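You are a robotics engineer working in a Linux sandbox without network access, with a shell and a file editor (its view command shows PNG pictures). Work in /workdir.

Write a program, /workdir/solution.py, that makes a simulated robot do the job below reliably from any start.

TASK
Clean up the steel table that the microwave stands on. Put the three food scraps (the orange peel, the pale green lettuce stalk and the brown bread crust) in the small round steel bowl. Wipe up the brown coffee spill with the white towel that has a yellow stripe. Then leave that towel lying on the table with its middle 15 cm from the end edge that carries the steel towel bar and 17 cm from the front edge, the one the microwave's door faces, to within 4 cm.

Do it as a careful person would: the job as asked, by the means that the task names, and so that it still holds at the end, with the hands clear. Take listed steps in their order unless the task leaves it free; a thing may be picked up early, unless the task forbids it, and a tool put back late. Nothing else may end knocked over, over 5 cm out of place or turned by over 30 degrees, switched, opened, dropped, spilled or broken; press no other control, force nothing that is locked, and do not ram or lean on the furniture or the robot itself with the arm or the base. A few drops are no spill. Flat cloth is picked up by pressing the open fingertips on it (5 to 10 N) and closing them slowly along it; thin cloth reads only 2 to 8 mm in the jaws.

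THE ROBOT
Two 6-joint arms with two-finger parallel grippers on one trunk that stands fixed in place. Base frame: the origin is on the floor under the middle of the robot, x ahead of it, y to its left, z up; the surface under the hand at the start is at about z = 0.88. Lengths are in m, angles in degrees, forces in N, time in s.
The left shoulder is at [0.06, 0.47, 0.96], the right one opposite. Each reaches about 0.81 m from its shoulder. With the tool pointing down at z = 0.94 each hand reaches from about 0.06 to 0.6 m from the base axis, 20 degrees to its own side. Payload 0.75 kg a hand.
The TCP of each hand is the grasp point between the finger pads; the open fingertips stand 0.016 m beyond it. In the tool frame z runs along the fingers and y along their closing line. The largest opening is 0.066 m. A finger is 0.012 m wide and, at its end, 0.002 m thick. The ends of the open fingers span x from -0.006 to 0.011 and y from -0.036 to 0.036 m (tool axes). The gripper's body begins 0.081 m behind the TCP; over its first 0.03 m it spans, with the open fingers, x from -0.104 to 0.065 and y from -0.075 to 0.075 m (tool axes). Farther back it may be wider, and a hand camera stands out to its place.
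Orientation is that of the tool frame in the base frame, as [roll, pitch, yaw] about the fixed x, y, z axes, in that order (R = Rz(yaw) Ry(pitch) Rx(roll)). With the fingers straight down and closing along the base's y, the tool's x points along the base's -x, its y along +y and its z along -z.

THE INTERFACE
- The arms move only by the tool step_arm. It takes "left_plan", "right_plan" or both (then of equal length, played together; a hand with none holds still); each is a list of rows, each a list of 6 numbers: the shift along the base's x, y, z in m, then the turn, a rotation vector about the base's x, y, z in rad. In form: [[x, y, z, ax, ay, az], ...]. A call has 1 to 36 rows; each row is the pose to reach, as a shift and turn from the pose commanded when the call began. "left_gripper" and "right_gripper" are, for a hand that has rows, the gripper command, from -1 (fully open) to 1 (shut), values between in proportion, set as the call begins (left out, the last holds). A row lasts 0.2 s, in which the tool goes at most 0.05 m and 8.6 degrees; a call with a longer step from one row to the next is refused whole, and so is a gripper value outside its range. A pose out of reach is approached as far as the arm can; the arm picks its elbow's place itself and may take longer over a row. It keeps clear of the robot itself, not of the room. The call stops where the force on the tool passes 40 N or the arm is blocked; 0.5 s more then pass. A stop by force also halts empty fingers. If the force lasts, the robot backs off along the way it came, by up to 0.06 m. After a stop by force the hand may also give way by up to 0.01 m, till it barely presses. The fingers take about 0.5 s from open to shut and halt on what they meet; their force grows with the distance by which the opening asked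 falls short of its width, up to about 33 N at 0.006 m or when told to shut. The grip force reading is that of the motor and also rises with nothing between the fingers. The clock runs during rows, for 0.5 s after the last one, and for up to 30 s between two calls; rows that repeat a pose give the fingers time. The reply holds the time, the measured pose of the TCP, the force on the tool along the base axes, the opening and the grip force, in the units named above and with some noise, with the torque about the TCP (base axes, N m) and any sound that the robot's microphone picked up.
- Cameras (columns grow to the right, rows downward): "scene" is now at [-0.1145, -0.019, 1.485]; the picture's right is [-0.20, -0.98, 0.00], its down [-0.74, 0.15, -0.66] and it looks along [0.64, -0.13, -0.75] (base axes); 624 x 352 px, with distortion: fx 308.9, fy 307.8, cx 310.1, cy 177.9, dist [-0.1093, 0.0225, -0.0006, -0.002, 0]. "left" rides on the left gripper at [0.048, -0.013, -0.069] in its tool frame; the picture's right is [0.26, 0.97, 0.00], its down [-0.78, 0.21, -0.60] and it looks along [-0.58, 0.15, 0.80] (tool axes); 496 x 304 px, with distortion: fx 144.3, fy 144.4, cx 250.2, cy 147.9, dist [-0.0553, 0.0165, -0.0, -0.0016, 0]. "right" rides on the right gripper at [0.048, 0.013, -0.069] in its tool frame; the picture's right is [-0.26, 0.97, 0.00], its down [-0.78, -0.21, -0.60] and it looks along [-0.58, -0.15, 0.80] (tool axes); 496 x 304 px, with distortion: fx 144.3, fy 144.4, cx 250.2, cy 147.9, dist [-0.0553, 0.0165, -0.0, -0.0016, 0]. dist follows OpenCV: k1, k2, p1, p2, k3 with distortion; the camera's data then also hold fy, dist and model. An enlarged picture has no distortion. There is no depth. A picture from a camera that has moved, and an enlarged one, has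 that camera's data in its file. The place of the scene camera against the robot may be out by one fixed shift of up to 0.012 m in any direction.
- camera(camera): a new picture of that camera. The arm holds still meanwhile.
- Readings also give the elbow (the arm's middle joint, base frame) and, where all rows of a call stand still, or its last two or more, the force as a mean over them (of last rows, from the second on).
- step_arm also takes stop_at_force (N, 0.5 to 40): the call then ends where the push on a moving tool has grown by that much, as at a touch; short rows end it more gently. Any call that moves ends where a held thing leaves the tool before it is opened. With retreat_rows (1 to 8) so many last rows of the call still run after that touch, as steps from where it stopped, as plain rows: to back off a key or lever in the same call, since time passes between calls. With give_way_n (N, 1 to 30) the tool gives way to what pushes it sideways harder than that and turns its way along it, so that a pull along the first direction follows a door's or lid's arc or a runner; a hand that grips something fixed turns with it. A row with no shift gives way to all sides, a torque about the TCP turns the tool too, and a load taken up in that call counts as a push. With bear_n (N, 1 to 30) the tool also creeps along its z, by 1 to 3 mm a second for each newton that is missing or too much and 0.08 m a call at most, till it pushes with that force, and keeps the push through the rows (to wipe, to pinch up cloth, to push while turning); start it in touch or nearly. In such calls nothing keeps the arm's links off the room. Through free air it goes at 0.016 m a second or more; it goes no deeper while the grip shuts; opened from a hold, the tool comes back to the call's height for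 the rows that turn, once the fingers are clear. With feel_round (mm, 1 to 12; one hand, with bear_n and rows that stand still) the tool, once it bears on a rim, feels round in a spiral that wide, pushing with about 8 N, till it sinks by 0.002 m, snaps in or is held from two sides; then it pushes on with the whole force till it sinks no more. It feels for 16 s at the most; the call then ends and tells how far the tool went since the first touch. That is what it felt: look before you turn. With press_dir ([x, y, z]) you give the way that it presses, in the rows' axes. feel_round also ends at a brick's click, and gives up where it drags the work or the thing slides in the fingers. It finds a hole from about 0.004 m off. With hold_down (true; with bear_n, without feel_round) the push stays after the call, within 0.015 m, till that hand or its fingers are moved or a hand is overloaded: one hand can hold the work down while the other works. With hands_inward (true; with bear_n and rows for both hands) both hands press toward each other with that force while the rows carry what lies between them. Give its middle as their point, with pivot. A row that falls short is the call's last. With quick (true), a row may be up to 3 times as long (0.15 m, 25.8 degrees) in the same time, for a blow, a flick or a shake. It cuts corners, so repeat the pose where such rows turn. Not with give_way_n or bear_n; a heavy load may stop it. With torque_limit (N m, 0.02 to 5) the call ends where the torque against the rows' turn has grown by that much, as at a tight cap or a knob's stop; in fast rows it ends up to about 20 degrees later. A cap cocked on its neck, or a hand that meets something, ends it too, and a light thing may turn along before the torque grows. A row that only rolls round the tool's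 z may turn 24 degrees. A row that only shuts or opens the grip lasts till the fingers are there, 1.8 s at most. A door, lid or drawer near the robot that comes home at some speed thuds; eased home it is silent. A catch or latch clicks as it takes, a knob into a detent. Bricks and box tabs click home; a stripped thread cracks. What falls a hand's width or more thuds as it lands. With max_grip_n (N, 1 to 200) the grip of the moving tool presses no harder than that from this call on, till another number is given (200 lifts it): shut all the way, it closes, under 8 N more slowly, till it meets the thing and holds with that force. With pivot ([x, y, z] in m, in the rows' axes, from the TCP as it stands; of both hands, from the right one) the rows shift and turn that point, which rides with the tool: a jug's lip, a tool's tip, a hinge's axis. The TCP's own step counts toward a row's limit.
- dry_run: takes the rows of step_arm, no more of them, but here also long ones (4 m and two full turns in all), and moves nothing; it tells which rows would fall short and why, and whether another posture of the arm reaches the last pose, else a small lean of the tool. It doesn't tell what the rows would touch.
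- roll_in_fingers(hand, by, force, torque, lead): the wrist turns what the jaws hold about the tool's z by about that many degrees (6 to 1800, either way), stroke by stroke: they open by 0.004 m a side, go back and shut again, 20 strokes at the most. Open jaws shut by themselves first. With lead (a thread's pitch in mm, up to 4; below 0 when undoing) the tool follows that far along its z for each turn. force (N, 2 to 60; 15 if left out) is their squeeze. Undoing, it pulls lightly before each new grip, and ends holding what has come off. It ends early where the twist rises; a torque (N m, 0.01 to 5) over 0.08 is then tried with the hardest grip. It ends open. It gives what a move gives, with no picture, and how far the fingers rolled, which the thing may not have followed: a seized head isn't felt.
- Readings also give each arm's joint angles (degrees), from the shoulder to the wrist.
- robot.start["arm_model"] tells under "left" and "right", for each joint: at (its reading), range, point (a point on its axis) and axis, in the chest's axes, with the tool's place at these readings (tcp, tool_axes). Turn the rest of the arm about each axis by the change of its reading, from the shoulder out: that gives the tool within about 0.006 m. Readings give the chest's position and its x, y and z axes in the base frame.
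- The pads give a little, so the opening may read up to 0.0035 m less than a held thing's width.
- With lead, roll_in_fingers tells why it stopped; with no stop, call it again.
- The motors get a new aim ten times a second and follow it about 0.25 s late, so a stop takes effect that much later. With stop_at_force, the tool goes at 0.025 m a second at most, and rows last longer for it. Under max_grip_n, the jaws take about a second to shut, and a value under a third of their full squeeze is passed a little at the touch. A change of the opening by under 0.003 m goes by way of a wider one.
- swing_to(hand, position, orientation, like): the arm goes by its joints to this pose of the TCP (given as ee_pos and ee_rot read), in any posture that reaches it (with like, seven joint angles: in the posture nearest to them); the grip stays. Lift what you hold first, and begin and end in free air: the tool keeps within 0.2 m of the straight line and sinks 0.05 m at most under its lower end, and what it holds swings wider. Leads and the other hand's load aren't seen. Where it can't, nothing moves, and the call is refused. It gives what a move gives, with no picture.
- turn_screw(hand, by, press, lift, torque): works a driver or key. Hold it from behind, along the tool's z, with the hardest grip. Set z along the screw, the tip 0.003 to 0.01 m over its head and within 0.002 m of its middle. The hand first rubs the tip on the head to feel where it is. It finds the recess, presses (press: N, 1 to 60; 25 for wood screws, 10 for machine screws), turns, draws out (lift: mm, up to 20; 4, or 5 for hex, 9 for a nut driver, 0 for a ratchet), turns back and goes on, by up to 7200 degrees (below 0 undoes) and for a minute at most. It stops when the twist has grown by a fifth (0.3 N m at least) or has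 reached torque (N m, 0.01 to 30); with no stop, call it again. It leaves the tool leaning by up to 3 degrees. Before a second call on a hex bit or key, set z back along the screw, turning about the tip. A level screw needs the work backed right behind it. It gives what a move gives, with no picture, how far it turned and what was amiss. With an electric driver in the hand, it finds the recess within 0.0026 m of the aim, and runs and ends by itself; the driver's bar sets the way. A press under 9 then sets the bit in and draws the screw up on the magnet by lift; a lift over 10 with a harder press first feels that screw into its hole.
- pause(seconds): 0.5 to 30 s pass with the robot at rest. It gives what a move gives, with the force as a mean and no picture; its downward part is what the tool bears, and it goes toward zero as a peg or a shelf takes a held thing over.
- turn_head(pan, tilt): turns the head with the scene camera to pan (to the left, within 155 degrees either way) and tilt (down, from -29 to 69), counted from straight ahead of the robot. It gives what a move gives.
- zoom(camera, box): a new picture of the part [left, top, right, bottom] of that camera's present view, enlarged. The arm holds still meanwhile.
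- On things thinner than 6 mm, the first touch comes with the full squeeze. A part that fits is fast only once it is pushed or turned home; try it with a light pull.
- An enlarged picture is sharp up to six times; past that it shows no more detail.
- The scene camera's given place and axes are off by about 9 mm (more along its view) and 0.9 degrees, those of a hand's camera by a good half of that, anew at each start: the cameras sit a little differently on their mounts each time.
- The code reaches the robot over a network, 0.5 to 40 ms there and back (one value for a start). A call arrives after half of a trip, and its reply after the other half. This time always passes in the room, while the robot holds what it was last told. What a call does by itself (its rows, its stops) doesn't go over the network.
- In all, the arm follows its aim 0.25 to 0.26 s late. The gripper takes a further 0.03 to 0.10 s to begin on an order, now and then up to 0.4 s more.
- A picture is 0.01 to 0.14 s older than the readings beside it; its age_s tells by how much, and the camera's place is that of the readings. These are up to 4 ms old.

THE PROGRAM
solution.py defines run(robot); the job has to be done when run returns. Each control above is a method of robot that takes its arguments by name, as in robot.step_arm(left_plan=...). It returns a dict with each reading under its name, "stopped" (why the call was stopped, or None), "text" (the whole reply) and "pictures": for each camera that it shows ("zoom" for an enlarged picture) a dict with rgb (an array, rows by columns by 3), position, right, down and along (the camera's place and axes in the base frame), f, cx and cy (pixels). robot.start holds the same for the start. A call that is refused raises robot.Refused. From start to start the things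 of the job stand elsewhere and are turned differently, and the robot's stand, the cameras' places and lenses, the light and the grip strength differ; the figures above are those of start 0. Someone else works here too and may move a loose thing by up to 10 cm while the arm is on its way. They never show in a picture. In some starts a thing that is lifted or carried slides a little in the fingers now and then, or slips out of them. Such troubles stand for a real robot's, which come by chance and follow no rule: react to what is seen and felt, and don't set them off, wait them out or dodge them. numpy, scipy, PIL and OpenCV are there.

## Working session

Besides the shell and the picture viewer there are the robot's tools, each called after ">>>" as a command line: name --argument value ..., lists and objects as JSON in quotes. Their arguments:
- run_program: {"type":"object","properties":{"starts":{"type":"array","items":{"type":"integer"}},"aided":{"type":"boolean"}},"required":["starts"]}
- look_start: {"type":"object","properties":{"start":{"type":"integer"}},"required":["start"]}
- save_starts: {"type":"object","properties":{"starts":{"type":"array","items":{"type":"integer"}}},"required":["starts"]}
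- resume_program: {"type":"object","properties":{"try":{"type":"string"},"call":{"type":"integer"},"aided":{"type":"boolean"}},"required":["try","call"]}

Start 0 reads:
t: 0.0
left_ee_pos: [0.2803, 0.0752, 1.117]
left_ee_rot: [179.3, -0.4, 179.9]
left_contact_force: [-1.1, -0.1, 0.0]
left_ft_torque: [0.01, -0.08, -0.02]
left_grip_width: 0.0659
left_grip_force: 0.0
left_joint angles: [60.8, 23.5, 0.0, 46.0, 0.0, 111.4, 60.7]
left_elbow: [0.1449, 0.3178, 1.2109]
right_ee_pos: [0.3547, -0.2927, 1.1182]
right_ee_rot: [-179.6, -0.5, -179.9]
right_contact_force: [0.0, 0.8, -0.6]
right_ft_torque: [0.02, 0.0, 0.01]
right_grip_width: 0.0659
right_grip_force: 0.0
right_joint angles: [31.0, -1.6, 0.0, 80.7, 0.0, 101.4, 30.9]
right_elbow: [0.104, -0.444, 1.262]
chest position: [0.0001, -0.0001, 0.9601]
chest axes: [[1.0, 0.0002, 0.0], [-0.0002, 1.0, 0.0], [0.0, 0.0, 1.0]]
head pan, tilt: [-11.6, 48.9]
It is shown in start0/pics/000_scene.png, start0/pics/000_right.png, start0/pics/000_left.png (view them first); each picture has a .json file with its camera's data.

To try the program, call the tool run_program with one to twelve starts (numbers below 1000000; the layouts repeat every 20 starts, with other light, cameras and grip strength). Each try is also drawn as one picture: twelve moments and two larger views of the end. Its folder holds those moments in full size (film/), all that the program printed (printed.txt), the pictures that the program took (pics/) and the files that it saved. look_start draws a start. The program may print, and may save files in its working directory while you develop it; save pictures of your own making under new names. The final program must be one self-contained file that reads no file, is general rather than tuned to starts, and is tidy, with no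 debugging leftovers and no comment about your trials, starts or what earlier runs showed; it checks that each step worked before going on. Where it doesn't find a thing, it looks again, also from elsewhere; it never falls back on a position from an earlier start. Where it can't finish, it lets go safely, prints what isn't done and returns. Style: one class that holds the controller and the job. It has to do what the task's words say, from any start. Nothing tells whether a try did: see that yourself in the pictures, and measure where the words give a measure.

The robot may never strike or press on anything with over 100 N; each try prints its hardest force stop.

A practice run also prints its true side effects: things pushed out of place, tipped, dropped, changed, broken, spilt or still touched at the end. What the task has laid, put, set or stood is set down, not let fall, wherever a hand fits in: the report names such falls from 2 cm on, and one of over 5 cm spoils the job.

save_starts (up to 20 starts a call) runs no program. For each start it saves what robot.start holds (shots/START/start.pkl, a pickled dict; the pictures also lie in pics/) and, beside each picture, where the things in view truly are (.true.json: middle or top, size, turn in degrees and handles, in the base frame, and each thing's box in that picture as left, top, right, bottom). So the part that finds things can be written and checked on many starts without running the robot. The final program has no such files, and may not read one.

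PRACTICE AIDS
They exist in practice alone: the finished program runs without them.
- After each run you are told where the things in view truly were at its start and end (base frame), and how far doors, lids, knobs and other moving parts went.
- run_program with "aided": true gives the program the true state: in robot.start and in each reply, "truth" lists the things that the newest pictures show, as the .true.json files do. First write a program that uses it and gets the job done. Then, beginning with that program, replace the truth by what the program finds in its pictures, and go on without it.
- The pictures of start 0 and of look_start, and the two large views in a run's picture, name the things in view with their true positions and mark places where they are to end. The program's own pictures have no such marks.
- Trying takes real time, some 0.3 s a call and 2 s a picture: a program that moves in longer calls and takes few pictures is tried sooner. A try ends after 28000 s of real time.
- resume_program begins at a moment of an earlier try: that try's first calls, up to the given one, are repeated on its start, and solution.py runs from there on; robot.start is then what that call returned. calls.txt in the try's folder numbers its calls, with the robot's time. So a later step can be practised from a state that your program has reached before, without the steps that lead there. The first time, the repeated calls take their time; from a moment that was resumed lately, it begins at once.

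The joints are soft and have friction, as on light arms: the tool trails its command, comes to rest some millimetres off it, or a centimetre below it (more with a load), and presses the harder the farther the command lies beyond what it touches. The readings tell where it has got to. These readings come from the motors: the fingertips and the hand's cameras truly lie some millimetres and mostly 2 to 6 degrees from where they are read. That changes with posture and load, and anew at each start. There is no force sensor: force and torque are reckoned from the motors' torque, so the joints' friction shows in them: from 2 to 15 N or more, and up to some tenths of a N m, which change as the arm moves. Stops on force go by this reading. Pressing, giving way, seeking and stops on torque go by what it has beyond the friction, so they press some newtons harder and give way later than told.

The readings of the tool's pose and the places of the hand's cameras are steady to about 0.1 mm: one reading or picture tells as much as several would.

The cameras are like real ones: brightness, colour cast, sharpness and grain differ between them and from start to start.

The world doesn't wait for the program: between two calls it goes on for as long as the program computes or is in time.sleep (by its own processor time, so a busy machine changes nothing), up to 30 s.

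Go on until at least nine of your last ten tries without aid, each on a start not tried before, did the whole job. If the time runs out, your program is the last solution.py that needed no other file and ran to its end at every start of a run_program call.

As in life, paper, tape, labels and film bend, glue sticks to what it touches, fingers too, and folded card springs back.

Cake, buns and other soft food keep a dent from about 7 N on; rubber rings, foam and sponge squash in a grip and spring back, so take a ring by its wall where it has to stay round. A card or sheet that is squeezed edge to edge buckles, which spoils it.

```bash
cd /workdir; ls -laR . | head -50; cat start0/pics/*.json; nproc; free -g; python3 -c "import cv2, scipy, numpy, sys; print(cv2.__version__, scipy.__version__, numpy.__version__, sys.version)"
```

```text
.:
total 16
drwxr-xr-x  4 agent agent 4096 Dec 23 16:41 .
drwxr-xr-x 22 root  root  4096 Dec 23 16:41 ..
drwxr-xr-x  2 agent agent 4096 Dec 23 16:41 pics
drwxr-xr-x  3 agent agent 4096 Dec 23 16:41 start0

./pics:
total 8
drwxr-xr-x 2 agent agent 4096 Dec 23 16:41 .
drwxr-xr-x 4 agent agent 4096 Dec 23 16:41 ..

./start0:
total 12
drwxr-xr-x 3 agent agent 4096 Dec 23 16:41 .
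drwxr-xr-x 4 agent agent 4096 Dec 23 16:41 ..
drwxr-xr-x 2 agent agent 4096 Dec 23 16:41 pics

./start0/pics:
total 852
drwxr-xr-x 2 agent agent   4096 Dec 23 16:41 .
drwxr-xr-x 3 agent agent   4096 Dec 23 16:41 ..
-rw-r--r-- 1 agent agent    274 Jan  1  1970 000_left.json
-rw-r--r-- 1 agent agent 239780 Jan  1  1970 000_left.png
-rw-r--r-- 1 agent agent    277 Jan  1  1970 000_right.json
-rw-r--r-- 1 agent agent 235966 Jan  1  1970 000_right.png
-rw-r--r-- 1 agent agent    277 Jan  1  1970 000_scene.json
-rw-r--r-- 1 agent agent 368772 Jan  1  1970 000_scene.png
{"position": [0.2321, 0.062, 1.1856], "right": [-0.2549, 0.9669, 0.0132], "down": [0.7799, 0.1974, 0.5939], "along": [0.5717, 0.1616, -0.8044], "f": 144.3, "cx": 250.2, "cy": 147.9, "fy": 144.4, "dist": [-0.0553, 0.0165, -0.0, -0.0016, 0], "model": "radial", "age_s": 0.041}{"position": [0.3084, -0.2814, 1.1883], "right": [0.255, 0.9669, -0.0085], "down": [0.7806, -0.2006, 0.5919], "along": [0.5706, -0.1576, -0.8059], "f": 144.3, "cx": 250.2, "cy": 147.9, "fy": 144.4, "dist": [-0.0553, 0.0165, -0.0, -0.0016, 0], "model": "radial", "age_s": 0.034}{"position": [-0.1145, -0.019, 1.485], "right": [-0.2001, -0.9798, 0.0], "down": [-0.7378, 0.1507, -0.658], "along": [0.6446, -0.1317, -0.7531], "f": 308.9, "cx": 310.1, "cy": 177.9, "fy": 307.8, "dist": [-0.1093, 0.0225, -0.0006, -0.002, 0], "model": "radial", "age_s": 0.036}2
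               total        used        free      shared  buff/cache   available
Mem:               3           0           3           0           0           3
Swap:              0           0           0
4.12.0 1.16.1 2.3.5 3.13.15 (main, Aug  5 2026, 12:25:43) [GCC 15.3.0]
```

View /workdir/start0/pics/000_scene.png

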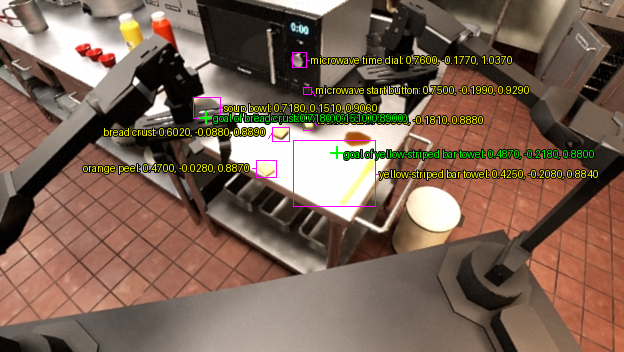

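View /workdir/start0/pics/000_right.png

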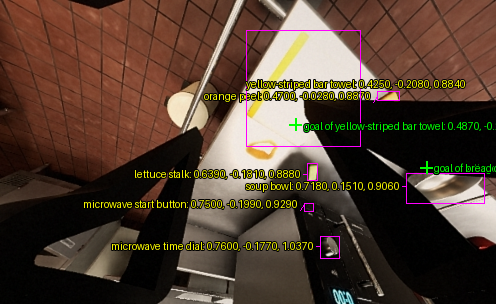

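View /workdir/start0/pics/000_left.png

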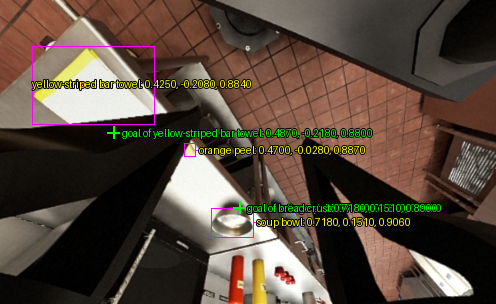

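>>> save_starts --starts '[0,1,2,3,4,5,6,7,8,9,10,11,12,13,14,15,16,17,18,19]'

```text
shots/0: start.pkl, pics/000_scene.true.json, pics/000_right.true.json, pics/000_left.true.json
shots/1: start.pkl, pics/000_scene.true.json, pics/000_right.true.json, pics/000_left.true.json
shots/2: start.pkl, pics/000_scene.true.json, pics/000_right.true.json, pics/000_left.true.json
shots/3: start.pkl, pics/000_scene.true.json, pics/000_right.true.json, pics/000_left.true.json
shots/4: start.pkl, pics/000_scene.true.json, pics/000_right.true.json, pics/000_left.true.json
shots/5: start.pkl, pics/000_scene.true.json, pics/000_right.true.json, pics/000_left.true.json
shots/6: start.pkl, pics/000_scene.true.json, pics/000_right.true.json, pics/000_left.true.json
shots/7: start.pkl, pics/000_scene.true.json, pics/000_right.true.json, pics/000_left.true.json
shots/8: start.pkl, pics/000_scene.true.json, pics/000_right.true.json, pics/000_left.true.json
shots/9: start.pkl, pics/000_scene.true.json, pics/000_right.true.json, pics/000_left.true.json
shots/10: start.pkl, pics/000_scene.true.json, pics/000_right.true.json, pics/000_left.true.json
shots/11: start.pkl, pics/000_scene.true.json, pics/000_right.true.json, pics/000_left.true.json
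shots/12: start.pkl, pics/000_scene.true.json, pics/000_right.true.json, pics/000_left.true.json
shots/13: start.pkl, pics/000_scene.true.json, pics/000_right.true.json, pics/000_left.true.json
shots/14: start.pkl, pics/000_scene.true.json, pics/000_right.true.json, pics/000_left.true.json
shots/15: start.pkl, pics/000_scene.true.json, pics/000_right.true.json, pics/000_left.true.json
shots/16: start.pkl, pics/000_scene.true.json, pics/000_right.true.json, pics/000_left.true.json
shots/17: start.pkl, pics/000_scene.true.json, pics/000_right.true.json, pics/000_left.true.json
shots/18: start.pkl, pics/000_scene.true.json, pics/000_right.true.json, pics/000_left.true.json
shots/19: start.pkl, pics/000_scene.true.json, pics/000_right.true.json, pics/000_left.true.json
```

```bash
cd /workdir; ls shots/0 shots/0/pics; cat shots/0/pics/000_scene.true.json; python3 -c "
import pickle,pprint
s=pickle.load(open('shots/0/start.pkl','rb'))
for k,v in s.items():
    if k=='pictures':
        for c,p in v.items():
            print(c,{a:(b.shape if a=='rgb' else b) for a,b in p.items()})
    else: print(k,repr(v))
"
```

```text
shots/0:
pics
start.pkl

shots/0/pics:
000_left.json
000_left.png
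000_left.true.json
000_right.json
000_right.png
000_right.true.json
000_scene.json
000_scene.png
000_scene.true.json
{"time_s": 0.0, "things": [{"name": "orange peel", "centre": [0.47, -0.028, 0.887], "size": [0.05, 0.034, 0.014], "yaw": 31.0, "tilt": 0, "foot_top_z": [0.88, 0.894], "box": [256, 160, 276, 177]}, {"name": "soup bowl", "centre": [0.718, 0.151, 0.906], "size": [0.14, 0.136, 0.051], "yaw": 8.0, "tilt": 0, "foot_top_z": [0.88, 0.931], "box": [193, 97, 220, 118]}, {"name": "lettuce stalk", "centre": [0.639, -0.181, 0.888], "size": [0.06, 0.024, 0.016], "yaw": -2.0, "tilt": 0, "foot_top_z": [0.88, 0.896], "box": [303, 115, 313, 130]}, {"name": "bread crust", "centre": [0.602, -0.088, 0.889], "size": [0.04, 0.04, 0.018], "yaw": -134.0, "tilt": 0, "foot_top_z": [0.88, 0.898], "box": [272, 127, 289, 141]}, {"name": "yellow-striped bar towel", "centre": [0.425, -0.208, 0.884], "corners": [[0.435, -0.329, 0.881], [0.538, -0.224, 0.887], [0.415, -0.094, 0.881], [0.31, -0.206, 0.883]], "top_z": 0.903, "own_corners": [[0.415, -0.094, 0.881], [0.409, -0.098, 0.883], [0.414, -0.102, 0.884], [0.42, -0.104, 0.885]], "lies_open": 0.26, "box": [293, 140, 375, 206]}, {"name": "microwave time dial", "centre": [0.76, -0.177, 1.037], "handles": [[0.758, -0.176, 1.037]], "moves": "turns", "axis": [0.71, -0.71, 0.0], "pivot": [0.768, -0.185, 1.037], "now": 0.0, "shut_open": [0.0, 330.0], "box": [292, 52, 306, 67]}, {"name": "microwave start button", "centre": [0.75, -0.199, 0.929], "handles": [[0.749, -0.198, 0.929]], "moves": "slides", "axis": [0.71, -0.71, 0.0], "now": -0.0, "shut_open": [0.0, 0.002], "box": [303, 87, 311, 94]}]}stopped None
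text 't: 0.0\nleft_ee_pos: [0.2803, 0.0752, 1.117]\nleft_ee_rot: [179.3, -0.4, 179.9]\nleft_contact_force: [-1.1, -0.1, 0.0]\nleft_ft_torque: [0.01, -0.08, -0.02]\nleft_grip_width: 0.0659\nleft_grip_force: 0.0\nleft_joint angles: [60.8, 23.5, 0.0, 46.0, 0.0, 111.4, 60.7]\nleft_elbow: [0.1449, 0.3178, 1.2109]\nright_ee_pos: [0.3547, -0.2927, 1.1182]\nright_ee_rot: [-179.6, -0.5, -179.9]\nright_contact_force: [0.0, 0.8, -0.6]\nright_ft_torque: [0.02, 0.0, 0.01]\nright_grip_width: 0.0659\nright_grip_force: 0.0\nright_joint angles: [31.0, -1.6, 0.0, 80.7, 0.0, 101.4, 30.9]\nright_elbow: [0.104, -0.444, 1.262]\nchest position: [0.0001, -0.0001, 0.9601]\nchest axes: [[1.0, 0.0002, 0.0], [-0.0002, 1.0, 0.0], [0.0, 0.0, 1.0]]\nhead pan, tilt: [-11.6, 48.9]'
t 0.0
left_ee_pos [0.2803, 0.0752, 1.117]
left_ee_rot [179.3, -0.4, 179.9]
left_contact_force [-1.1, -0.1, 0.0]
left_ft_torque [0.01, -0.08, -0.02]
left_grip_width 0.0659
left_grip_force 0.0
left_joint angles [60.8, 23.5, 0.0, 46.0, 0.0, 111.4, 60.7]
left_elbow [0.1449, 0.3178, 1.2109]
right_ee_pos [0.3547, -0.2927, 1.1182]
right_ee_rot [-179.6, -0.5, -179.9]
right_contact_force [0.0, 0.8, -0.6]
right_ft_torque [0.02, 0.0, 0.01]
right_grip_width 0.0659
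right_grip_force 0.0
right_joint angles [31.0, -1.6, 0.0, 80.7, 0.0, 101.4, 30.9]
right_elbow [0.104, -0.444, 1.262]
chest position [0.0001, -0.0001, 0.9601]
chest axes [[1.0, 0.0002, 0.0], [-0.0002, 1.0, 0.0], [0.0, 0.0, 1.0]]
head pan, tilt [-11.6, 48.9]
scene {'position': array([-0.1145, -0.019 ,  1.485 ]), 'right': array([-0.2001, -0.9798,  0.    ]), 'down': array([-0.7378,  0.1507, -0.658 ]), 'along': array([ 0.6446, -0.1317, -0.7531]), 'f': 308.9, 'cx': 310.1, 'cy': 177.9, 'fy': 307.8, 'dist': array([-0.1093,  0.0225, -0.0006, -0.002 ,  0.    ]), 'model': 'radial', 'age_s': 0.036, 'rgb': (352, 624, 3)}
right {'position': array([ 0.3084, -0.2814,  1.1883]), 'right': array([ 0.255 ,  0.9669, -0.0085]), 'down': array([ 0.7806, -0.2006,  0.5919]), 'along': array([ 0.5706, -0.1576, -0.8059]), 'f': 144.3, 'cx': 250.2, 'cy': 147.9, 'fy': 144.4, 'dist': array([-0.0553,  0.0165, -0.    , -0.0016,  0.    ]), 'model': 'radial', 'age_s': 0.034, 'rgb': (304, 496, 3)}
left {'position': array([0.2321, 0.062 , 1.1856]), 'right': array([-0.2549,  0.9669,  0.0132]), 'down': array([0.7799, 0.1974, 0.5939]), 'along': array([ 0.5717,  0.1616, -0.8044]), 'f': 144.3, 'cx': 250.2, 'cy': 147.9, 'fy': 144.4, 'dist': array([-0.0553,  0.0165, -0.    , -0.0016,  0.    ]), 'model': 'radial', 'age_s': 0.041, 'rgb': (304, 496, 3)}
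arm_model {'left': {'at': [60.83, 23.46, 0.0, 45.99, 0.04, 111.37, 60.72], 'range': [[-175.0, 175.0], [-104.0, 70.0], [0.0, 0.0], [2.0, 178.0], [-175.0, 175.0], [-105.0, 126.0], [-175.0, 175.0]], 'point': [[0.06, 0.47, -0.0481], [0.06, 0.47, 0.0], [0.06, 0.47, 0.0], [0.1448, 0.318, 0.2515], [0.2361, 0.1545, 0.3217], [0.2817, 0.0727, 0.3568], [0.281, 0.074, 0.2521]], 'axis': [[0.0, 0.0, -1.0], [0.8732, 0.4874, 0.0], [0.0, 0.0, 0.0], [0.8732, 0.4874, 0.0], [-0.4564, 0.8176, -0.3511], [0.8733, 0.4872, -0.0006], [0.0075, -0.0122, 0.9999]], 'slides': [False, False, False, False, False, False, False], 'tcp': [0.2803, 0.0752, 0.1571], 'tool_axes': [[-1.0, 0.0014, 0.0068], [0.0014, 0.9999, 0.0122], [-0.0067, 0.0122, -0.9999]]}, 'right': {'at': [31.04, -1.57, 0.0, 80.75, -0.05, 101.43, 30.94], 'range': [[-175.0, 175.0], [-104.0, 70.0], [0.0, 0.0], [2.0, 178.0], [-175.0, 175.0], [-105.0, 126.0], [-175.0, 175.0]], 'point': [[0.06, -0.47, -0.0481], [0.06, -0.47, 0.0], [0.06, -0.47, 0.0], [0.104, -0.4436, 0.3015], [0.2723, -0.3423, 0.3391], [0.3564, -0.2916, 0.3579], [0.3555, -0.2923, 0.2531]], 'axis': [[0.0, 0.0, 1.0], [-0.5156, 0.8568, 0.0], [0.0, 0.0, 0.0], [-0.5156, 0.8568, 0.0], [0.8416, 0.5064, 0.1878], [-0.5155, 0.8569, -0.0008], [-0.0087, -0.0062, -0.9999]], 'slides': [False, False, False, False, False, False, False], 'tcp': [0.3548, -0.2929, 0.1581], 'tool_axes': [[-1.0, -0.0007, 0.0079], [-0.0008, 1.0, -0.0062], [-0.0079, -0.0062, -1.0]]}}
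```

```bash
cd /workdir; mkdir -p dev view; cat > dev/montage.py <<'E'
import pickle, numpy as np, cv2, sys
for g in range(5):
    ims=[]
    for s in range(g*4,g*4+4):
        d=pickle.load(open(f'shots/{s}/start.pkl','rb'))
        im=d['pictures']['scene']['rgb'][:,:,::-1].copy()
        im=cv2.resize(im,None,fx=1.5,fy=1.5,interpolation=cv2.INTER_CUBIC)
        cv2.putText(im,str(s),(5,25),0,0.9,(0,255,0),2)
        ims.append(im)
    cv2.imwrite(f'view/m{g}.png',np.vstack([np.hstack(ims[:2]),np.hstack(ims[2:])]))
E
python3 dev/montage.py
python3 - <<'E'
import json,pickle
for s in range(20):
    d=pickle.load(open(f'/workdir/shots/{s}/start.pkl','rb'))
    T={}
    for c in ['scene','left','right']:
        for t in json.load(open(f'/workdir/shots/{s}/pics/000_{c}.true.json'))['things']:
            T[t['name']]=t
    print(s,d['left_ee_pos'],d['right_ee_pos'],d['head pan, tilt'],d['pictures']['scene']['position'], d['chest position'])
    for n,t in sorted(T.items()):
        print('   ',n,t['centre'],t.get('size',''),t.get('yaw',''),t.get('corners',''),t.get('top_z',''),t.get('axis',''),t.get('lies_open',''))
E
```

```text
0 [0.2803, 0.0752, 1.117] [0.3547, -0.2927, 1.1182] [-11.6, 48.9] [-0.1145 -0.019   1.485 ] [0.0001, -0.0001, 0.9601]
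    bread crust [0.602, -0.088, 0.889] [0.04, 0.04, 0.018] -134.0    
    lettuce stalk [0.639, -0.181, 0.888] [0.06, 0.024, 0.016] -2.0    
    microwave start button [0.75, -0.199, 0.929]     [0.71, -0.71, 0.0] 
    microwave time dial [0.76, -0.177, 1.037]     [0.71, -0.71, 0.0] 
    orange peel [0.47, -0.028, 0.887] [0.05, 0.034, 0.014] 31.0    
    soup bowl [0.718, 0.151, 0.906] [0.14, 0.136, 0.051] 8.0    
    yellow-striped bar towel [0.425, -0.208, 0.884]   [[0.435, -0.329, 0.881], [0.538, -0.224, 0.887], [0.415, -0.094, 0.881], [0.31, -0.206, 0.883]] 0.903  0.26
1 [0.3002, 0.4698, 1.1583] [0.2512, -0.3717, 1.2073] [-5.7, 49.2] [-0.1136 -0.0094  1.4845] [-0.0001, -0.0, 0.9601]
    bread crust [0.47, -0.127, 0.889] [0.04, 0.04, 0.018] -97.0    
    dip cup [0.37, 0.8, 0.898] [0.07, 0.07, 0.037] -90.0    
    hot sauce bottle [0.5, 0.43, 0.984] [0.066, 0.066, 0.208] -90.0    
    hot sauce bottle lid [0.5, 0.43, 1.083] [0.046, 0.046, 0.016] -90.0    
    lettuce stalk [0.316, -0.281, 0.888] [0.06, 0.024, 0.016] -100.0    
    microwave time dial [0.563, -0.138, 1.037]     [1.0, 0.0, 0.0] 
    oil bottle [0.43, 0.53, 0.984] [0.066, 0.066, 0.208] -90.0    
    oil bottle lid [0.43, 0.53, 1.083] [0.046, 0.046, 0.016] -90.0    
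    orange peel [0.31, -0.163, 0.887] [0.05, 0.034, 0.014] -118.0    
    soup bowl [0.454, 0.02, 0.906] [0.14, 0.136, 0.051] -65.0    
    yellow-striped bar towel [0.348, -0.397, 0.884]   [[0.44, -0.475, 0.881], [0.439, -0.328, 0.887], [0.26, -0.323, 0.881], [0.265, -0.477, 0.883]] 0.903  0.26
2 [0.3003, 0.4706, 1.1581] [0.2745, -0.316, 1.183] [4.2, 55.5] [-0.1216  0.0063  1.4745] [0.0001, 0.0001, 0.9601]
    bread crust [0.454, -0.224, 0.889] [0.04, 0.04, 0.018] -178.0    
    dip cup [0.37, 0.8, 0.898] [0.07, 0.07, 0.037] -90.0    
    hot sauce bottle [0.5, 0.43, 0.984] [0.066, 0.066, 0.208] -90.0    
    hot sauce bottle lid [0.5, 0.43, 1.083] [0.046, 0.046, 0.016] -90.0    
    lettuce stalk [0.451, -0.113, 0.888] [0.06, 0.024, 0.016] 46.0    
    microwave start button [0.572, -0.161, 0.929]     [1.0, 0.0, 0.0] 
    microwave stop button [0.572, -0.117, 0.929]     [1.0, 0.0, 0.0] 
    microwave time dial [0.563, -0.139, 1.037]     [1.0, 0.0, 0.0] 
    oil bottle [0.43, 0.53, 0.984] [0.066, 0.066, 0.208] -90.0    
    oil bottle lid [0.43, 0.53, 1.083] [0.046, 0.046, 0.016] -90.0    
    orange peel [0.319, -0.229, 0.887] [0.05, 0.034, 0.014] 33.0    
    soup bowl [0.287, 0.044, 0.906] [0.14, 0.136, 0.051] 95.0    
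    yellow-striped bar towel [0.348, -0.397, 0.884]   [[0.44, -0.475, 0.881], [0.439, -0.328, 0.887], [0.26, -0.323, 0.881], [0.265, -0.477, 0.883]] 0.903  0.26
3 [0.3967, 0.4705, 1.1146] [0.318, -0.3625, 1.1192] [-18.7, 48.2] [-0.1169 -0.0305  1.4861] [0.0001, 0.0001, 0.96]
    bread crust [0.692, -0.272, 0.889] [0.04, 0.04, 0.018] 61.0    
    lettuce stalk [0.534, -0.252, 0.888] [0.06, 0.024, 0.016] -2.0    
    microwave start button [0.715, -0.305, 0.929]     [0.71, -0.71, 0.0] 
    microwave time dial [0.724, -0.284, 1.037]     [0.71, -0.71, 0.0] 
    orange peel [0.439, -0.126, 0.887] [0.05, 0.034, 0.014] -43.0    
    soup bowl [0.573, -0.065, 0.906] [0.14, 0.136, 0.051] 69.0    
    yellow-striped bar towel [0.39, -0.314, 0.884]   [[0.4, -0.435, 0.881], [0.503, -0.331, 0.887], [0.38, -0.2, 0.881], [0.275, -0.312, 0.883]] 0.903  0.26
4 [0.2866, 0.0468, 1.1173] [0.2833, -0.2125, 1.119] [-11.4, 50.0] [-0.1159 -0.0183  1.4832] [-0.0, -0.0001, 0.96]
    bread crust [0.502, -0.074, 0.889] [0.04, 0.04, 0.018] -49.0    
    lettuce stalk [0.414, 0.069, 0.888] [0.06, 0.024, 0.016] -132.0    
    microwave door [0.638, 0.156, 1.031]     [0.0, 0.0, -1.0] 
    microwave start button [0.622, -0.11, 0.929]     [1.0, 0.0, 0.0] 
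    microwave stop button [0.622, -0.066, 0.929]     [1.0, 0.0, 0.0] Traceback (most recent call last):
  File "<stdin>", line 10, in <module>
KeyError: 'centre'
```

View /workdir/view/m0.png

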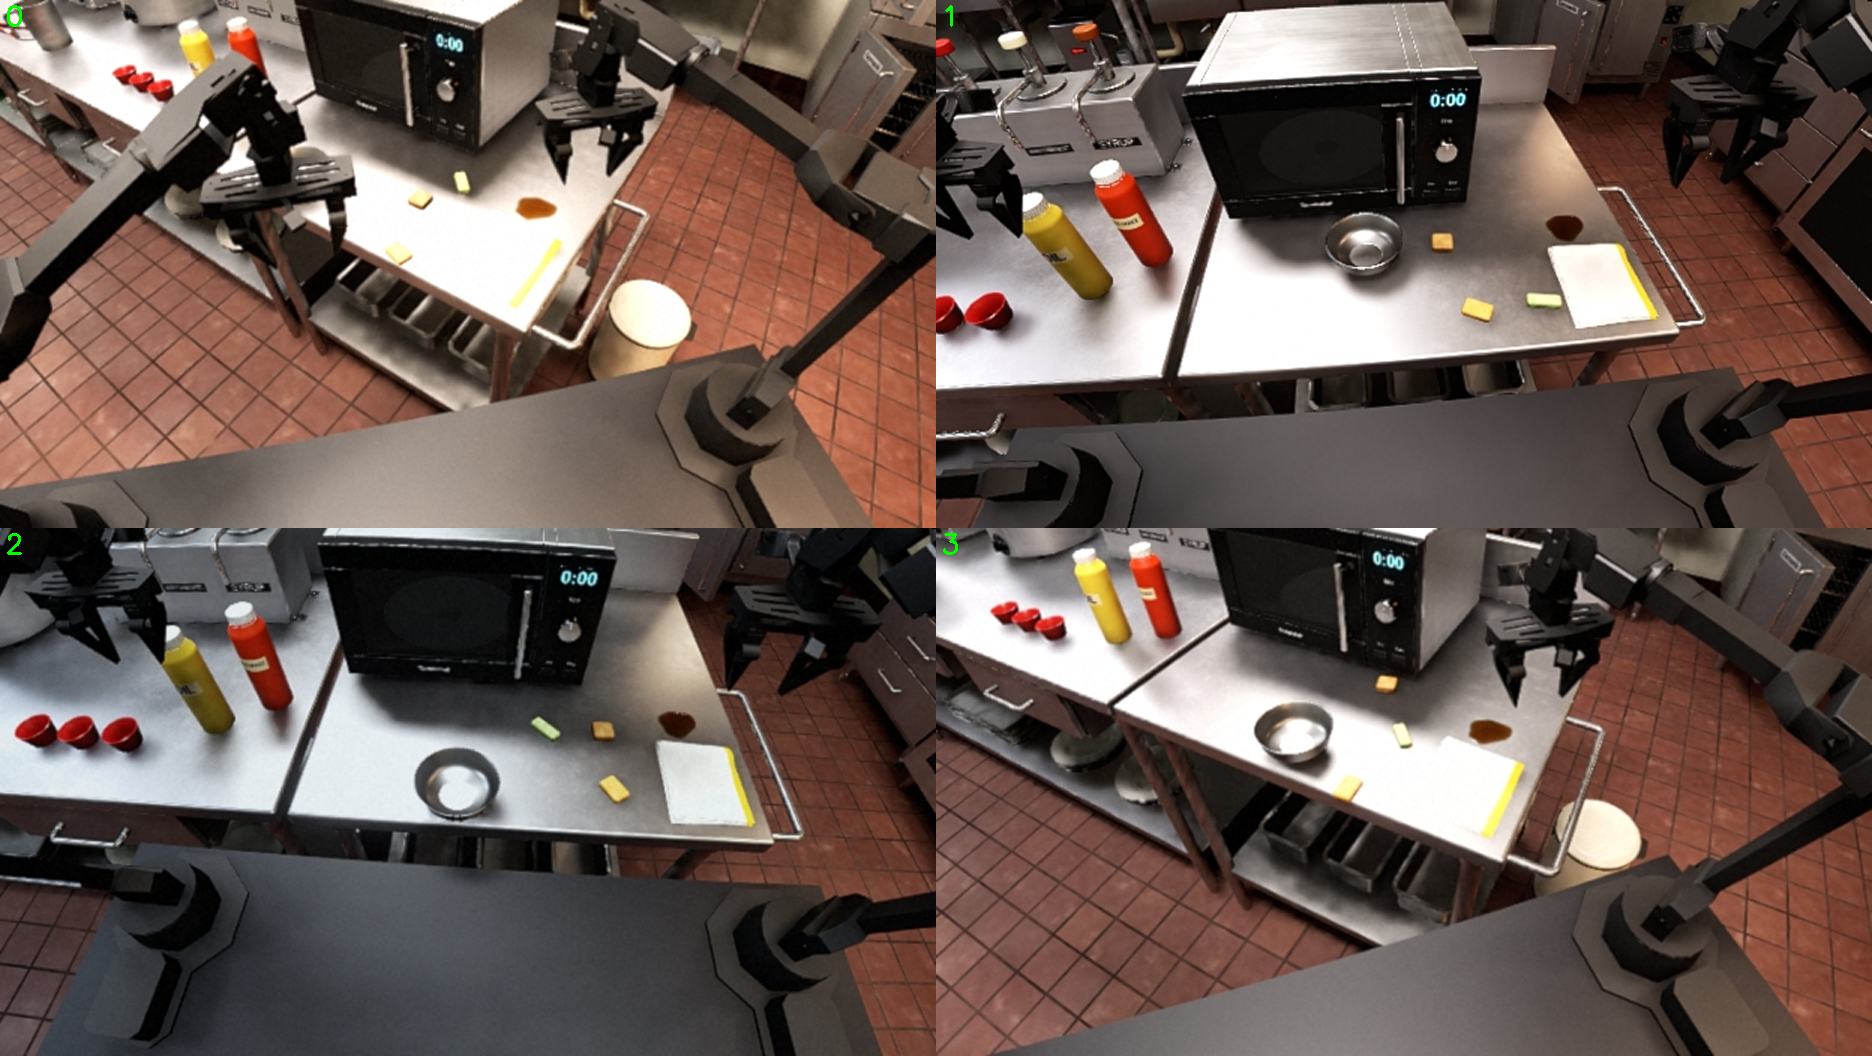

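```bash
cd /workdir; python3 - <<'E'
import json,pickle
for s in range(20):
    d=pickle.load(open(f'/workdir/shots/{s}/start.pkl','rb'))
    T={}
    for c in ['scene','left','right']:
        for t in json.load(open(f'/workdir/shots/{s}/pics/000_{c}.true.json'))['things']:
            T[t['name']]=t
    print(s,d['left_ee_pos'],d['right_ee_pos'],d['head pan, tilt'],d['pictures']['scene']['position'])
    for n,t in sorted(T.items()):
        if any(k in n for k in ['bread','lettuce','orange','bowl','towel','dial','spill','coffee']):
            print('   ',n[:14],t.get('centre'),t.get('yaw',''),t.get('corners',''),t.get('axis',''))
    print('    other:',[n for n in T if not any(k in n for k in ['bread','lettuce','orange','bowl','towel','dial'])])
E
```

```text
0 [0.2803, 0.0752, 1.117] [0.3547, -0.2927, 1.1182] [-11.6, 48.9] [-0.1145 -0.019   1.485 ]
    bread crust [0.602, -0.088, 0.889] -134.0  
    lettuce stalk [0.639, -0.181, 0.888] -2.0  
    microwave time [0.76, -0.177, 1.037]   [0.71, -0.71, 0.0]
    orange peel [0.47, -0.028, 0.887] 31.0  
    soup bowl [0.718, 0.151, 0.906] 8.0  
    yellow-striped [0.425, -0.208, 0.884]  [[0.435, -0.329, 0.881], [0.538, -0.224, 0.887], [0.415, -0.094, 0.881], [0.31, -0.206, 0.883]] 
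    other: ['microwave start button']
1 [0.3002, 0.4698, 1.1583] [0.2512, -0.3717, 1.2073] [-5.7, 49.2] [-0.1136 -0.0094  1.4845]
    bread crust [0.47, -0.127, 0.889] -97.0  
    lettuce stalk [0.316, -0.281, 0.888] -100.0  
    microwave time [0.563, -0.138, 1.037]   [1.0, 0.0, 0.0]
    orange peel [0.31, -0.163, 0.887] -118.0  
    soup bowl [0.454, 0.02, 0.906] -65.0  
    yellow-striped [0.348, -0.397, 0.884]  [[0.44, -0.475, 0.881], [0.439, -0.328, 0.887], [0.26, -0.323, 0.881], [0.265, -0.477, 0.883]] 
    other: ['oil bottle lid', 'hot sauce bottle lid', 'oil bottle', 'hot sauce bottle', 'dip cup']
2 [0.3003, 0.4706, 1.1581] [0.2745, -0.316, 1.183] [4.2, 55.5] [-0.1216  0.0063  1.4745]
    bread crust [0.454, -0.224, 0.889] -178.0  
    lettuce stalk [0.451, -0.113, 0.888] 46.0  
    microwave time [0.563, -0.139, 1.037]   [1.0, 0.0, 0.0]
    orange peel [0.319, -0.229, 0.887] 33.0  
    soup bowl [0.287, 0.044, 0.906] 95.0  
    yellow-striped [0.348, -0.397, 0.884]  [[0.44, -0.475, 0.881], [0.439, -0.328, 0.887], [0.26, -0.323, 0.881], [0.265, -0.477, 0.883]] 
    other: ['oil bottle lid', 'hot sauce bottle lid', 'oil bottle', 'hot sauce bottle', 'dip cup', 'microwave start button', 'microwave stop button']
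3 [0.3967, 0.4705, 1.1146] [0.318, -0.3625, 1.1192] [-18.7, 48.2] [-0.1169 -0.0305  1.4861]
    bread crust [0.692, -0.272, 0.889] 61.0  
    lettuce stalk [0.534, -0.252, 0.888] -2.0  
    microwave time [0.724, -0.284, 1.037]   [0.71, -0.71, 0.0]
    orange peel [0.439, -0.126, 0.887] -43.0  
    soup bowl [0.573, -0.065, 0.906] 69.0  
    yellow-striped [0.39, -0.314, 0.884]  [[0.4, -0.435, 0.881], [0.503, -0.331, 0.887], [0.38, -0.2, 0.881], [0.275, -0.312, 0.883]] 
    other: ['microwave start button']
4 [0.2866, 0.0468, 1.1173] [0.2833, -0.2125, 1.119] [-11.4, 50.0] [-0.1159 -0.0183  1.4832]
    bread crust [0.502, -0.074, 0.889] -49.0  
    lettuce stalk [0.414, 0.069, 0.888] -132.0  
    microwave time [0.613, -0.088, 1.037]   [1.0, 0.0, 0.0]
    orange peel [0.347, -0.177, 0.887] 83.0  
    soup bowl [0.42, 0.23, 0.906] -176.0  
    yellow-striped [0.398, -0.347, 0.884]  [[0.49, -0.425, 0.881], [0.489, -0.278, 0.887], [0.31, -0.273, 0.881], [0.315, -0.427, 0.883]] 
    other: ['microwave table', 'microwave door', 'microwave start button', 'microwave stop button']
5 [0.2869, 0.0444, 1.116] [0.309, -0.1738, 1.142] [-9.8, 48.4] [-0.1135 -0.0163  1.4857]
    bread crust [0.66, -0.054, 0.889] -20.0  
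    lettuce stalk [0.568, -0.173, 0.888] -171.0  
    microwave time [0.724, -0.142, 1.037]   [0.71, -0.71, 0.0]
    orange peel [0.426, -0.004, 0.887] 21.0  
    soup bowl [0.701, 0.136, 0.906] -47.0  
    yellow-striped [0.39, -0.173, 0.884]  [[0.4, -0.294, 0.881], [0.503, -0.189, 0.887], [0.38, -0.058, 0.881], [0.275, -0.171, 0.883]] 
    other: ['microwave table']
6 [0.3004, 0.4703, 1.1582] [0.2741, -0.2252, 1.1416] [2.7, 52.5] [-0.1173  0.0043  1.4792]
    bread crust [0.503, 0.041, 0.889] 132.0  
    lettuce stalk [0.427, -0.058, 0.888] 31.0  
    microwave time [0.563, -0.038, 1.037]   [1.0, 0.0, 0.0]
    orange peel [0.267, -0.054, 0.887] -14.0  
    soup bowl [0.396, 0.18, 0.906] 167.0  
    yellow-striped [0.348, -0.297, 0.884]  [[0.44, -0.375, 0.881], [0.439, -0.228, 0.887], [0.26, -0.223, 0.881], [0.265, -0.377, 0.883]] 
    other: ['oil bottle lid', 'hot sauce bottle lid', 'oil bottle', 'hot sauce bottle', 'microwave start button', 'microwave door', 'microwave stop button', 'dip cup']
7 [0.287, 0.0424, 1.1159] [0.3308, -0.2566, 1.1183] [10.0, 47.4] [-0.1124  0.0167  1.4873]
    bread crust [0.552, -0.185, 0.889] -103.0  
    lettuce stalk [0.505, -0.126, 0.888] -152.0  
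    microwave time [0.724, -0.142, 1.037]   [0.71, -0.71, 0.0]
    orange peel [0.565, -0.046, 0.887] 60.0  
    soup bowl [0.6, 0.093, 0.906] 132.0  
    yellow-striped [0.39, -0.173, 0.884]  [[0.4, -0.294, 0.881], [0.503, -0.189, 0.887], [0.38, -0.058, 0.881], [0.275, -0.171, 0.883]] 
    other: ['microwave table', 'microwave start button']
8 [0.3968, 0.4707, 1.1145] [0.3737, -0.4229, 1.1189] [0.2, 48.8] [-1.126e-01  4.000e-04  1.485e+00]
    bread crust [0.482, -0.102, 0.889] -34.0  
    lettuce stalk [0.309, -0.296, 0.888] -7.0  
    microwave time [0.563, -0.138, 1.037]   [1.0, 0.0, 0.0]
    orange peel [0.404, -0.235, 0.887] -167.0  
    soup bowl [0.304, -0.04, 0.906] -156.0  
    yellow-striped [0.348, -0.397, 0.884]  [[0.44, -0.475, 0.881], [0.439, -0.328, 0.887], [0.26, -0.323, 0.881], [0.265, -0.477, 0.883]] 
    other: ['oil bottle lid', 'hot sauce bottle lid', 'oil bottle', 'hot sauce bottle', 'dip cup', 'microwave start button', 'microwave stop button', 'microwave door']
9 [0.3966, 0.4706, 1.1152] [0.3225, -0.336, 1.1191] [-15.4, 54.1] [-0.1226 -0.0233  1.4766]
    bread crust [0.487, -0.193, 0.889] -104.0  
    lettuce stalk [0.405, -0.268, 0.888] -18.0  
    microwave time [0.563, -0.139, 1.037]   [1.0, 0.0, 0.0]
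    orange peel [0.301, -0.254, 0.887] -169.0  
    soup bowl [0.406, 0.006, 0.906] -128.0  
    yellow-striped [0.348, -0.397, 0.884]  [[0.44, -0.475, 0.881], [0.439, -0.328, 0.887], [0.26, -0.323, 0.881], [0.265, -0.477, 0.883]] 
    other: ['oil bottle lid', 'hot sauce bottle lid', 'oil bottle', 'hot sauce bottle', 'dip cup', 'microwave start button', 'microwave stop button', 'microwave door']
10 [0.2864, 0.0498, 1.1166] [0.2874, -0.2067, 1.1187] [-11.7, 46.4] [-0.1118 -0.0198  1.4891]
    bread crust [0.665, -0.175, 0.889] -60.0  
    lettuce stalk [0.409, -0.011, 0.888] 33.0  
    microwave time [0.724, -0.142, 1.037]   [0.71, -0.71, 0.0]
    orange peel [0.456, -0.047, 0.887] 62.0  
    soup bowl [0.68, 0.178, 0.906] 100.0  
    yellow-striped [0.39, -0.173, 0.884]  [[0.4, -0.294, 0.881], [0.503, -0.189, 0.887], [0.38, -0.058, 0.881], [0.275, -0.171, 0.883]] 
    other: []
11 [0.2416, 0.3413, 1.2] [0.3009, -0.47, 1.1581] [52.4, 52.6] [-0.1524  0.0709  1.479 ]
    bread crust [0.526, 0.568, 0.889] -102.0  
    lettuce stalk [0.48, 0.421, 0.888] -69.0  
    microwave time [0.563, 0.561, 1.037]   [1.0, 0.0, 0.0]
    orange peel [0.265, 0.458, 0.887] 117.0  
    soup bowl [0.345, 0.6, 0.906] -55.0  
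    yellow-striped [0.348, 0.303, 0.884]  [[0.44, 0.225, 0.881], [0.439, 0.372, 0.887], [0.26, 0.377, 0.881], [0.265, 0.223, 0.883]] 
    other: []
12 [0.3968, 0.4702, 1.115] [0.3534, -0.3465, 1.1191] [3.1, 42.0] [-0.1051  0.0055  1.4968]
    bread crust [0.56, -0.131, 0.889] 134.0  
    lettuce stalk [0.402, -0.209, 0.888] -24.0  
    microwave time [0.613, -0.089, 1.037]   [1.0, 0.0, 0.0]
    orange peel [0.319, -0.197, 0.887] -8.0  
    soup bowl [0.467, 0.045, 0.906] 169.0  
    yellow-striped [0.398, -0.347, 0.884]  [[0.49, -0.425, 0.881], [0.489, -0.278, 0.887], [0.31, -0.273, 0.881], [0.315, -0.427, 0.883]] 
    other: ['oil bottle lid', 'hot sauce bottle lid', 'oil bottle', 'hot sauce bottle', 'dip cup', 'microwave start button', 'microwave door', 'microwave stop button']
13 [0.3974, 0.4698, 1.1154] [0.3232, -0.3083, 1.1194] [7.1, 52.2] [-0.1176  0.0112  1.4796]
    bread crust [0.434, -0.04, 0.889] -55.0  
    lettuce stalk [0.463, -0.119, 0.888] -30.0  
    microwave time [0.613, -0.089, 1.037]   [1.0, 0.0, 0.0]
    orange peel [0.331, -0.182, 0.887] 97.0  
    soup bowl [0.463, 0.097, 0.906] -38.0  
    yellow-striped [0.398, -0.347, 0.884]  [[0.49, -0.425, 0.881], [0.489, -0.278, 0.887], [0.31, -0.273, 0.881], [0.315, -0.427, 0.883]] 
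    other: ['oil bottle lid', 'hot sauce bottle lid', 'oil bottle', 'hot sauce bottle', 'dip cup', 'microwave door', 'microwave start button', 'microwave stop button']
14 [0.2867, 0.0493, 1.1164] [0.296, -0.2962, 1.1195] [-0.6, 54.6] [-1.2010e-01 -9.0000e-04  1.4759e+00]
    bread crust [0.462, 0.084, 0.889] -137.0  
    lettuce stalk [0.401, -0.151, 0.888] 160.0  
    microwave time [0.563, -0.038, 1.037]   [1.0, 0.0, 0.0]
    orange peel [0.305, -0.16, 0.887] -102.0  
    soup bowl [0.33, 0.182, 0.906] -15.0  
    yellow-striped [0.348, -0.297, 0.884]  [[0.44, -0.375, 0.881], [0.439, -0.228, 0.887], [0.26, -0.223, 0.881], [0.265, -0.377, 0.883]] 
    other: ['microwave stop button', 'microwave door', 'microwave start button']
15 [0.3967, 0.4703, 1.1128] [0.3243, -0.2641, 1.1186] [-21.6, 37.6] [-0.1082 -0.0392  1.5048]
    bread crust [0.667, -0.339, 0.889] -122.0  
    lettuce stalk [0.616, -0.17, 0.888] -140.0  
    microwave time [0.724, -0.213, 1.037]   [0.71, -0.71, 0.0]
    orange peel [0.461, -0.085, 0.887] -104.0  
    soup bowl [0.6, 0.012, 0.906] -61.0  
    yellow-striped [0.39, -0.244, 0.884]  [[0.4, -0.364, 0.881], [0.503, -0.26, 0.887], [0.38, -0.129, 0.881], [0.275, -0.242, 0.883]] 
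    other: ['microwave start button']
16 [0.3003, 0.4696, 1.1578] [0.2824, -0.309, 1.1721] [-14.1, 48.9] [-0.1156 -0.023   1.4849]
    bread crust [0.473, 0.064, 0.889] -37.0  
    lettuce stalk [0.378, -0.236, 0.888] -109.0  
    microwave time [0.563, -0.138, 1.037]   [1.0, 0.0, 0.0]
    orange peel [0.407, -0.118, 0.887] -179.0  
    soup bowl [0.308, 0.057, 0.906] -102.0  
    yellow-striped [0.348, -0.397, 0.884]  [[0.44, -0.475, 0.881], [0.439, -0.328, 0.887], [0.26, -0.323, 0.881], [0.265, -0.477, 0.883]] 
    other: ['oil bottle lid', 'hot sauce bottle lid', 'oil bottle', 'hot sauce bottle', 'dip cup', 'microwave start button', 'microwave stop button']
17 [0.2862, 0.0505, 1.1165] [0.2896, -0.2046, 1.1182] [-10.7, 45.1] [-0.1099 -0.0183  1.4914]
    bread crust [0.721, -0.148, 0.889] -41.0  
    lettuce stalk [0.528, -0.137, 0.888] 31.0  
    orange peel [0.523, -0.049, 0.887] -171.0  
    soup bowl [0.701, 0.106, 0.906] 138.0  
    yellow-striped [0.425, -0.208, 0.884]  [[0.435, -0.329, 0.881], [0.538, -0.225, 0.887], [0.415, -0.094, 0.881], [0.31, -0.206, 0.883]] 
    other: []
18 [0.3008, 0.4698, 1.1577] [0.2774, -0.2217, 1.1499] [-8.8, 55.2] [-0.122  -0.0132  1.475 ]
    bread crust [0.539, 0.063, 0.889] 55.0  
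    lettuce stalk [0.406, -0.179, 0.888] -43.0  
    microwave time [0.563, -0.038, 1.037]   [1.0, 0.0, 0.0]
    orange peel [0.322, -0.192, 0.887] 24.0  
    soup bowl [0.4, 0.09, 0.906] 85.0  
    yellow-striped [0.348, -0.297, 0.884]  [[0.44, -0.375, 0.881], [0.439, -0.228, 0.887], [0.26, -0.223, 0.881], [0.265, -0.377, 0.883]] 
    other: ['oil bottle lid', 'hot sauce bottle lid', 'oil bottle', 'hot sauce bottle', 'microwave start button', 'microwave door', 'microwave stop button', 'dip cup']
19 [0.2844, 0.0605, 1.1167] [0.3087, -0.1737, 1.1396] [-7.1, 53.5] [-0.1193 -0.0109  1.4777]
    bread crust [0.427, 0.073, 0.889] -164.0  
    lettuce stalk [0.359, 0.015, 0.888] 95.0  
    microwave time [0.563, -0.039, 1.037]   [1.0, 0.0, 0.0]
    orange peel [0.291, 0.062, 0.887] 15.0  
    soup bowl [0.38, 0.226, 0.906] 11.0  
    yellow-striped [0.348, -0.297, 0.884]  [[0.44, -0.375, 0.881], [0.439, -0.228, 0.887], [0.26, -0.223, 0.881], [0.265, -0.377, 0.883]] 
    other: ['microwave door', 'microwave stop button', 'microwave start button']
```

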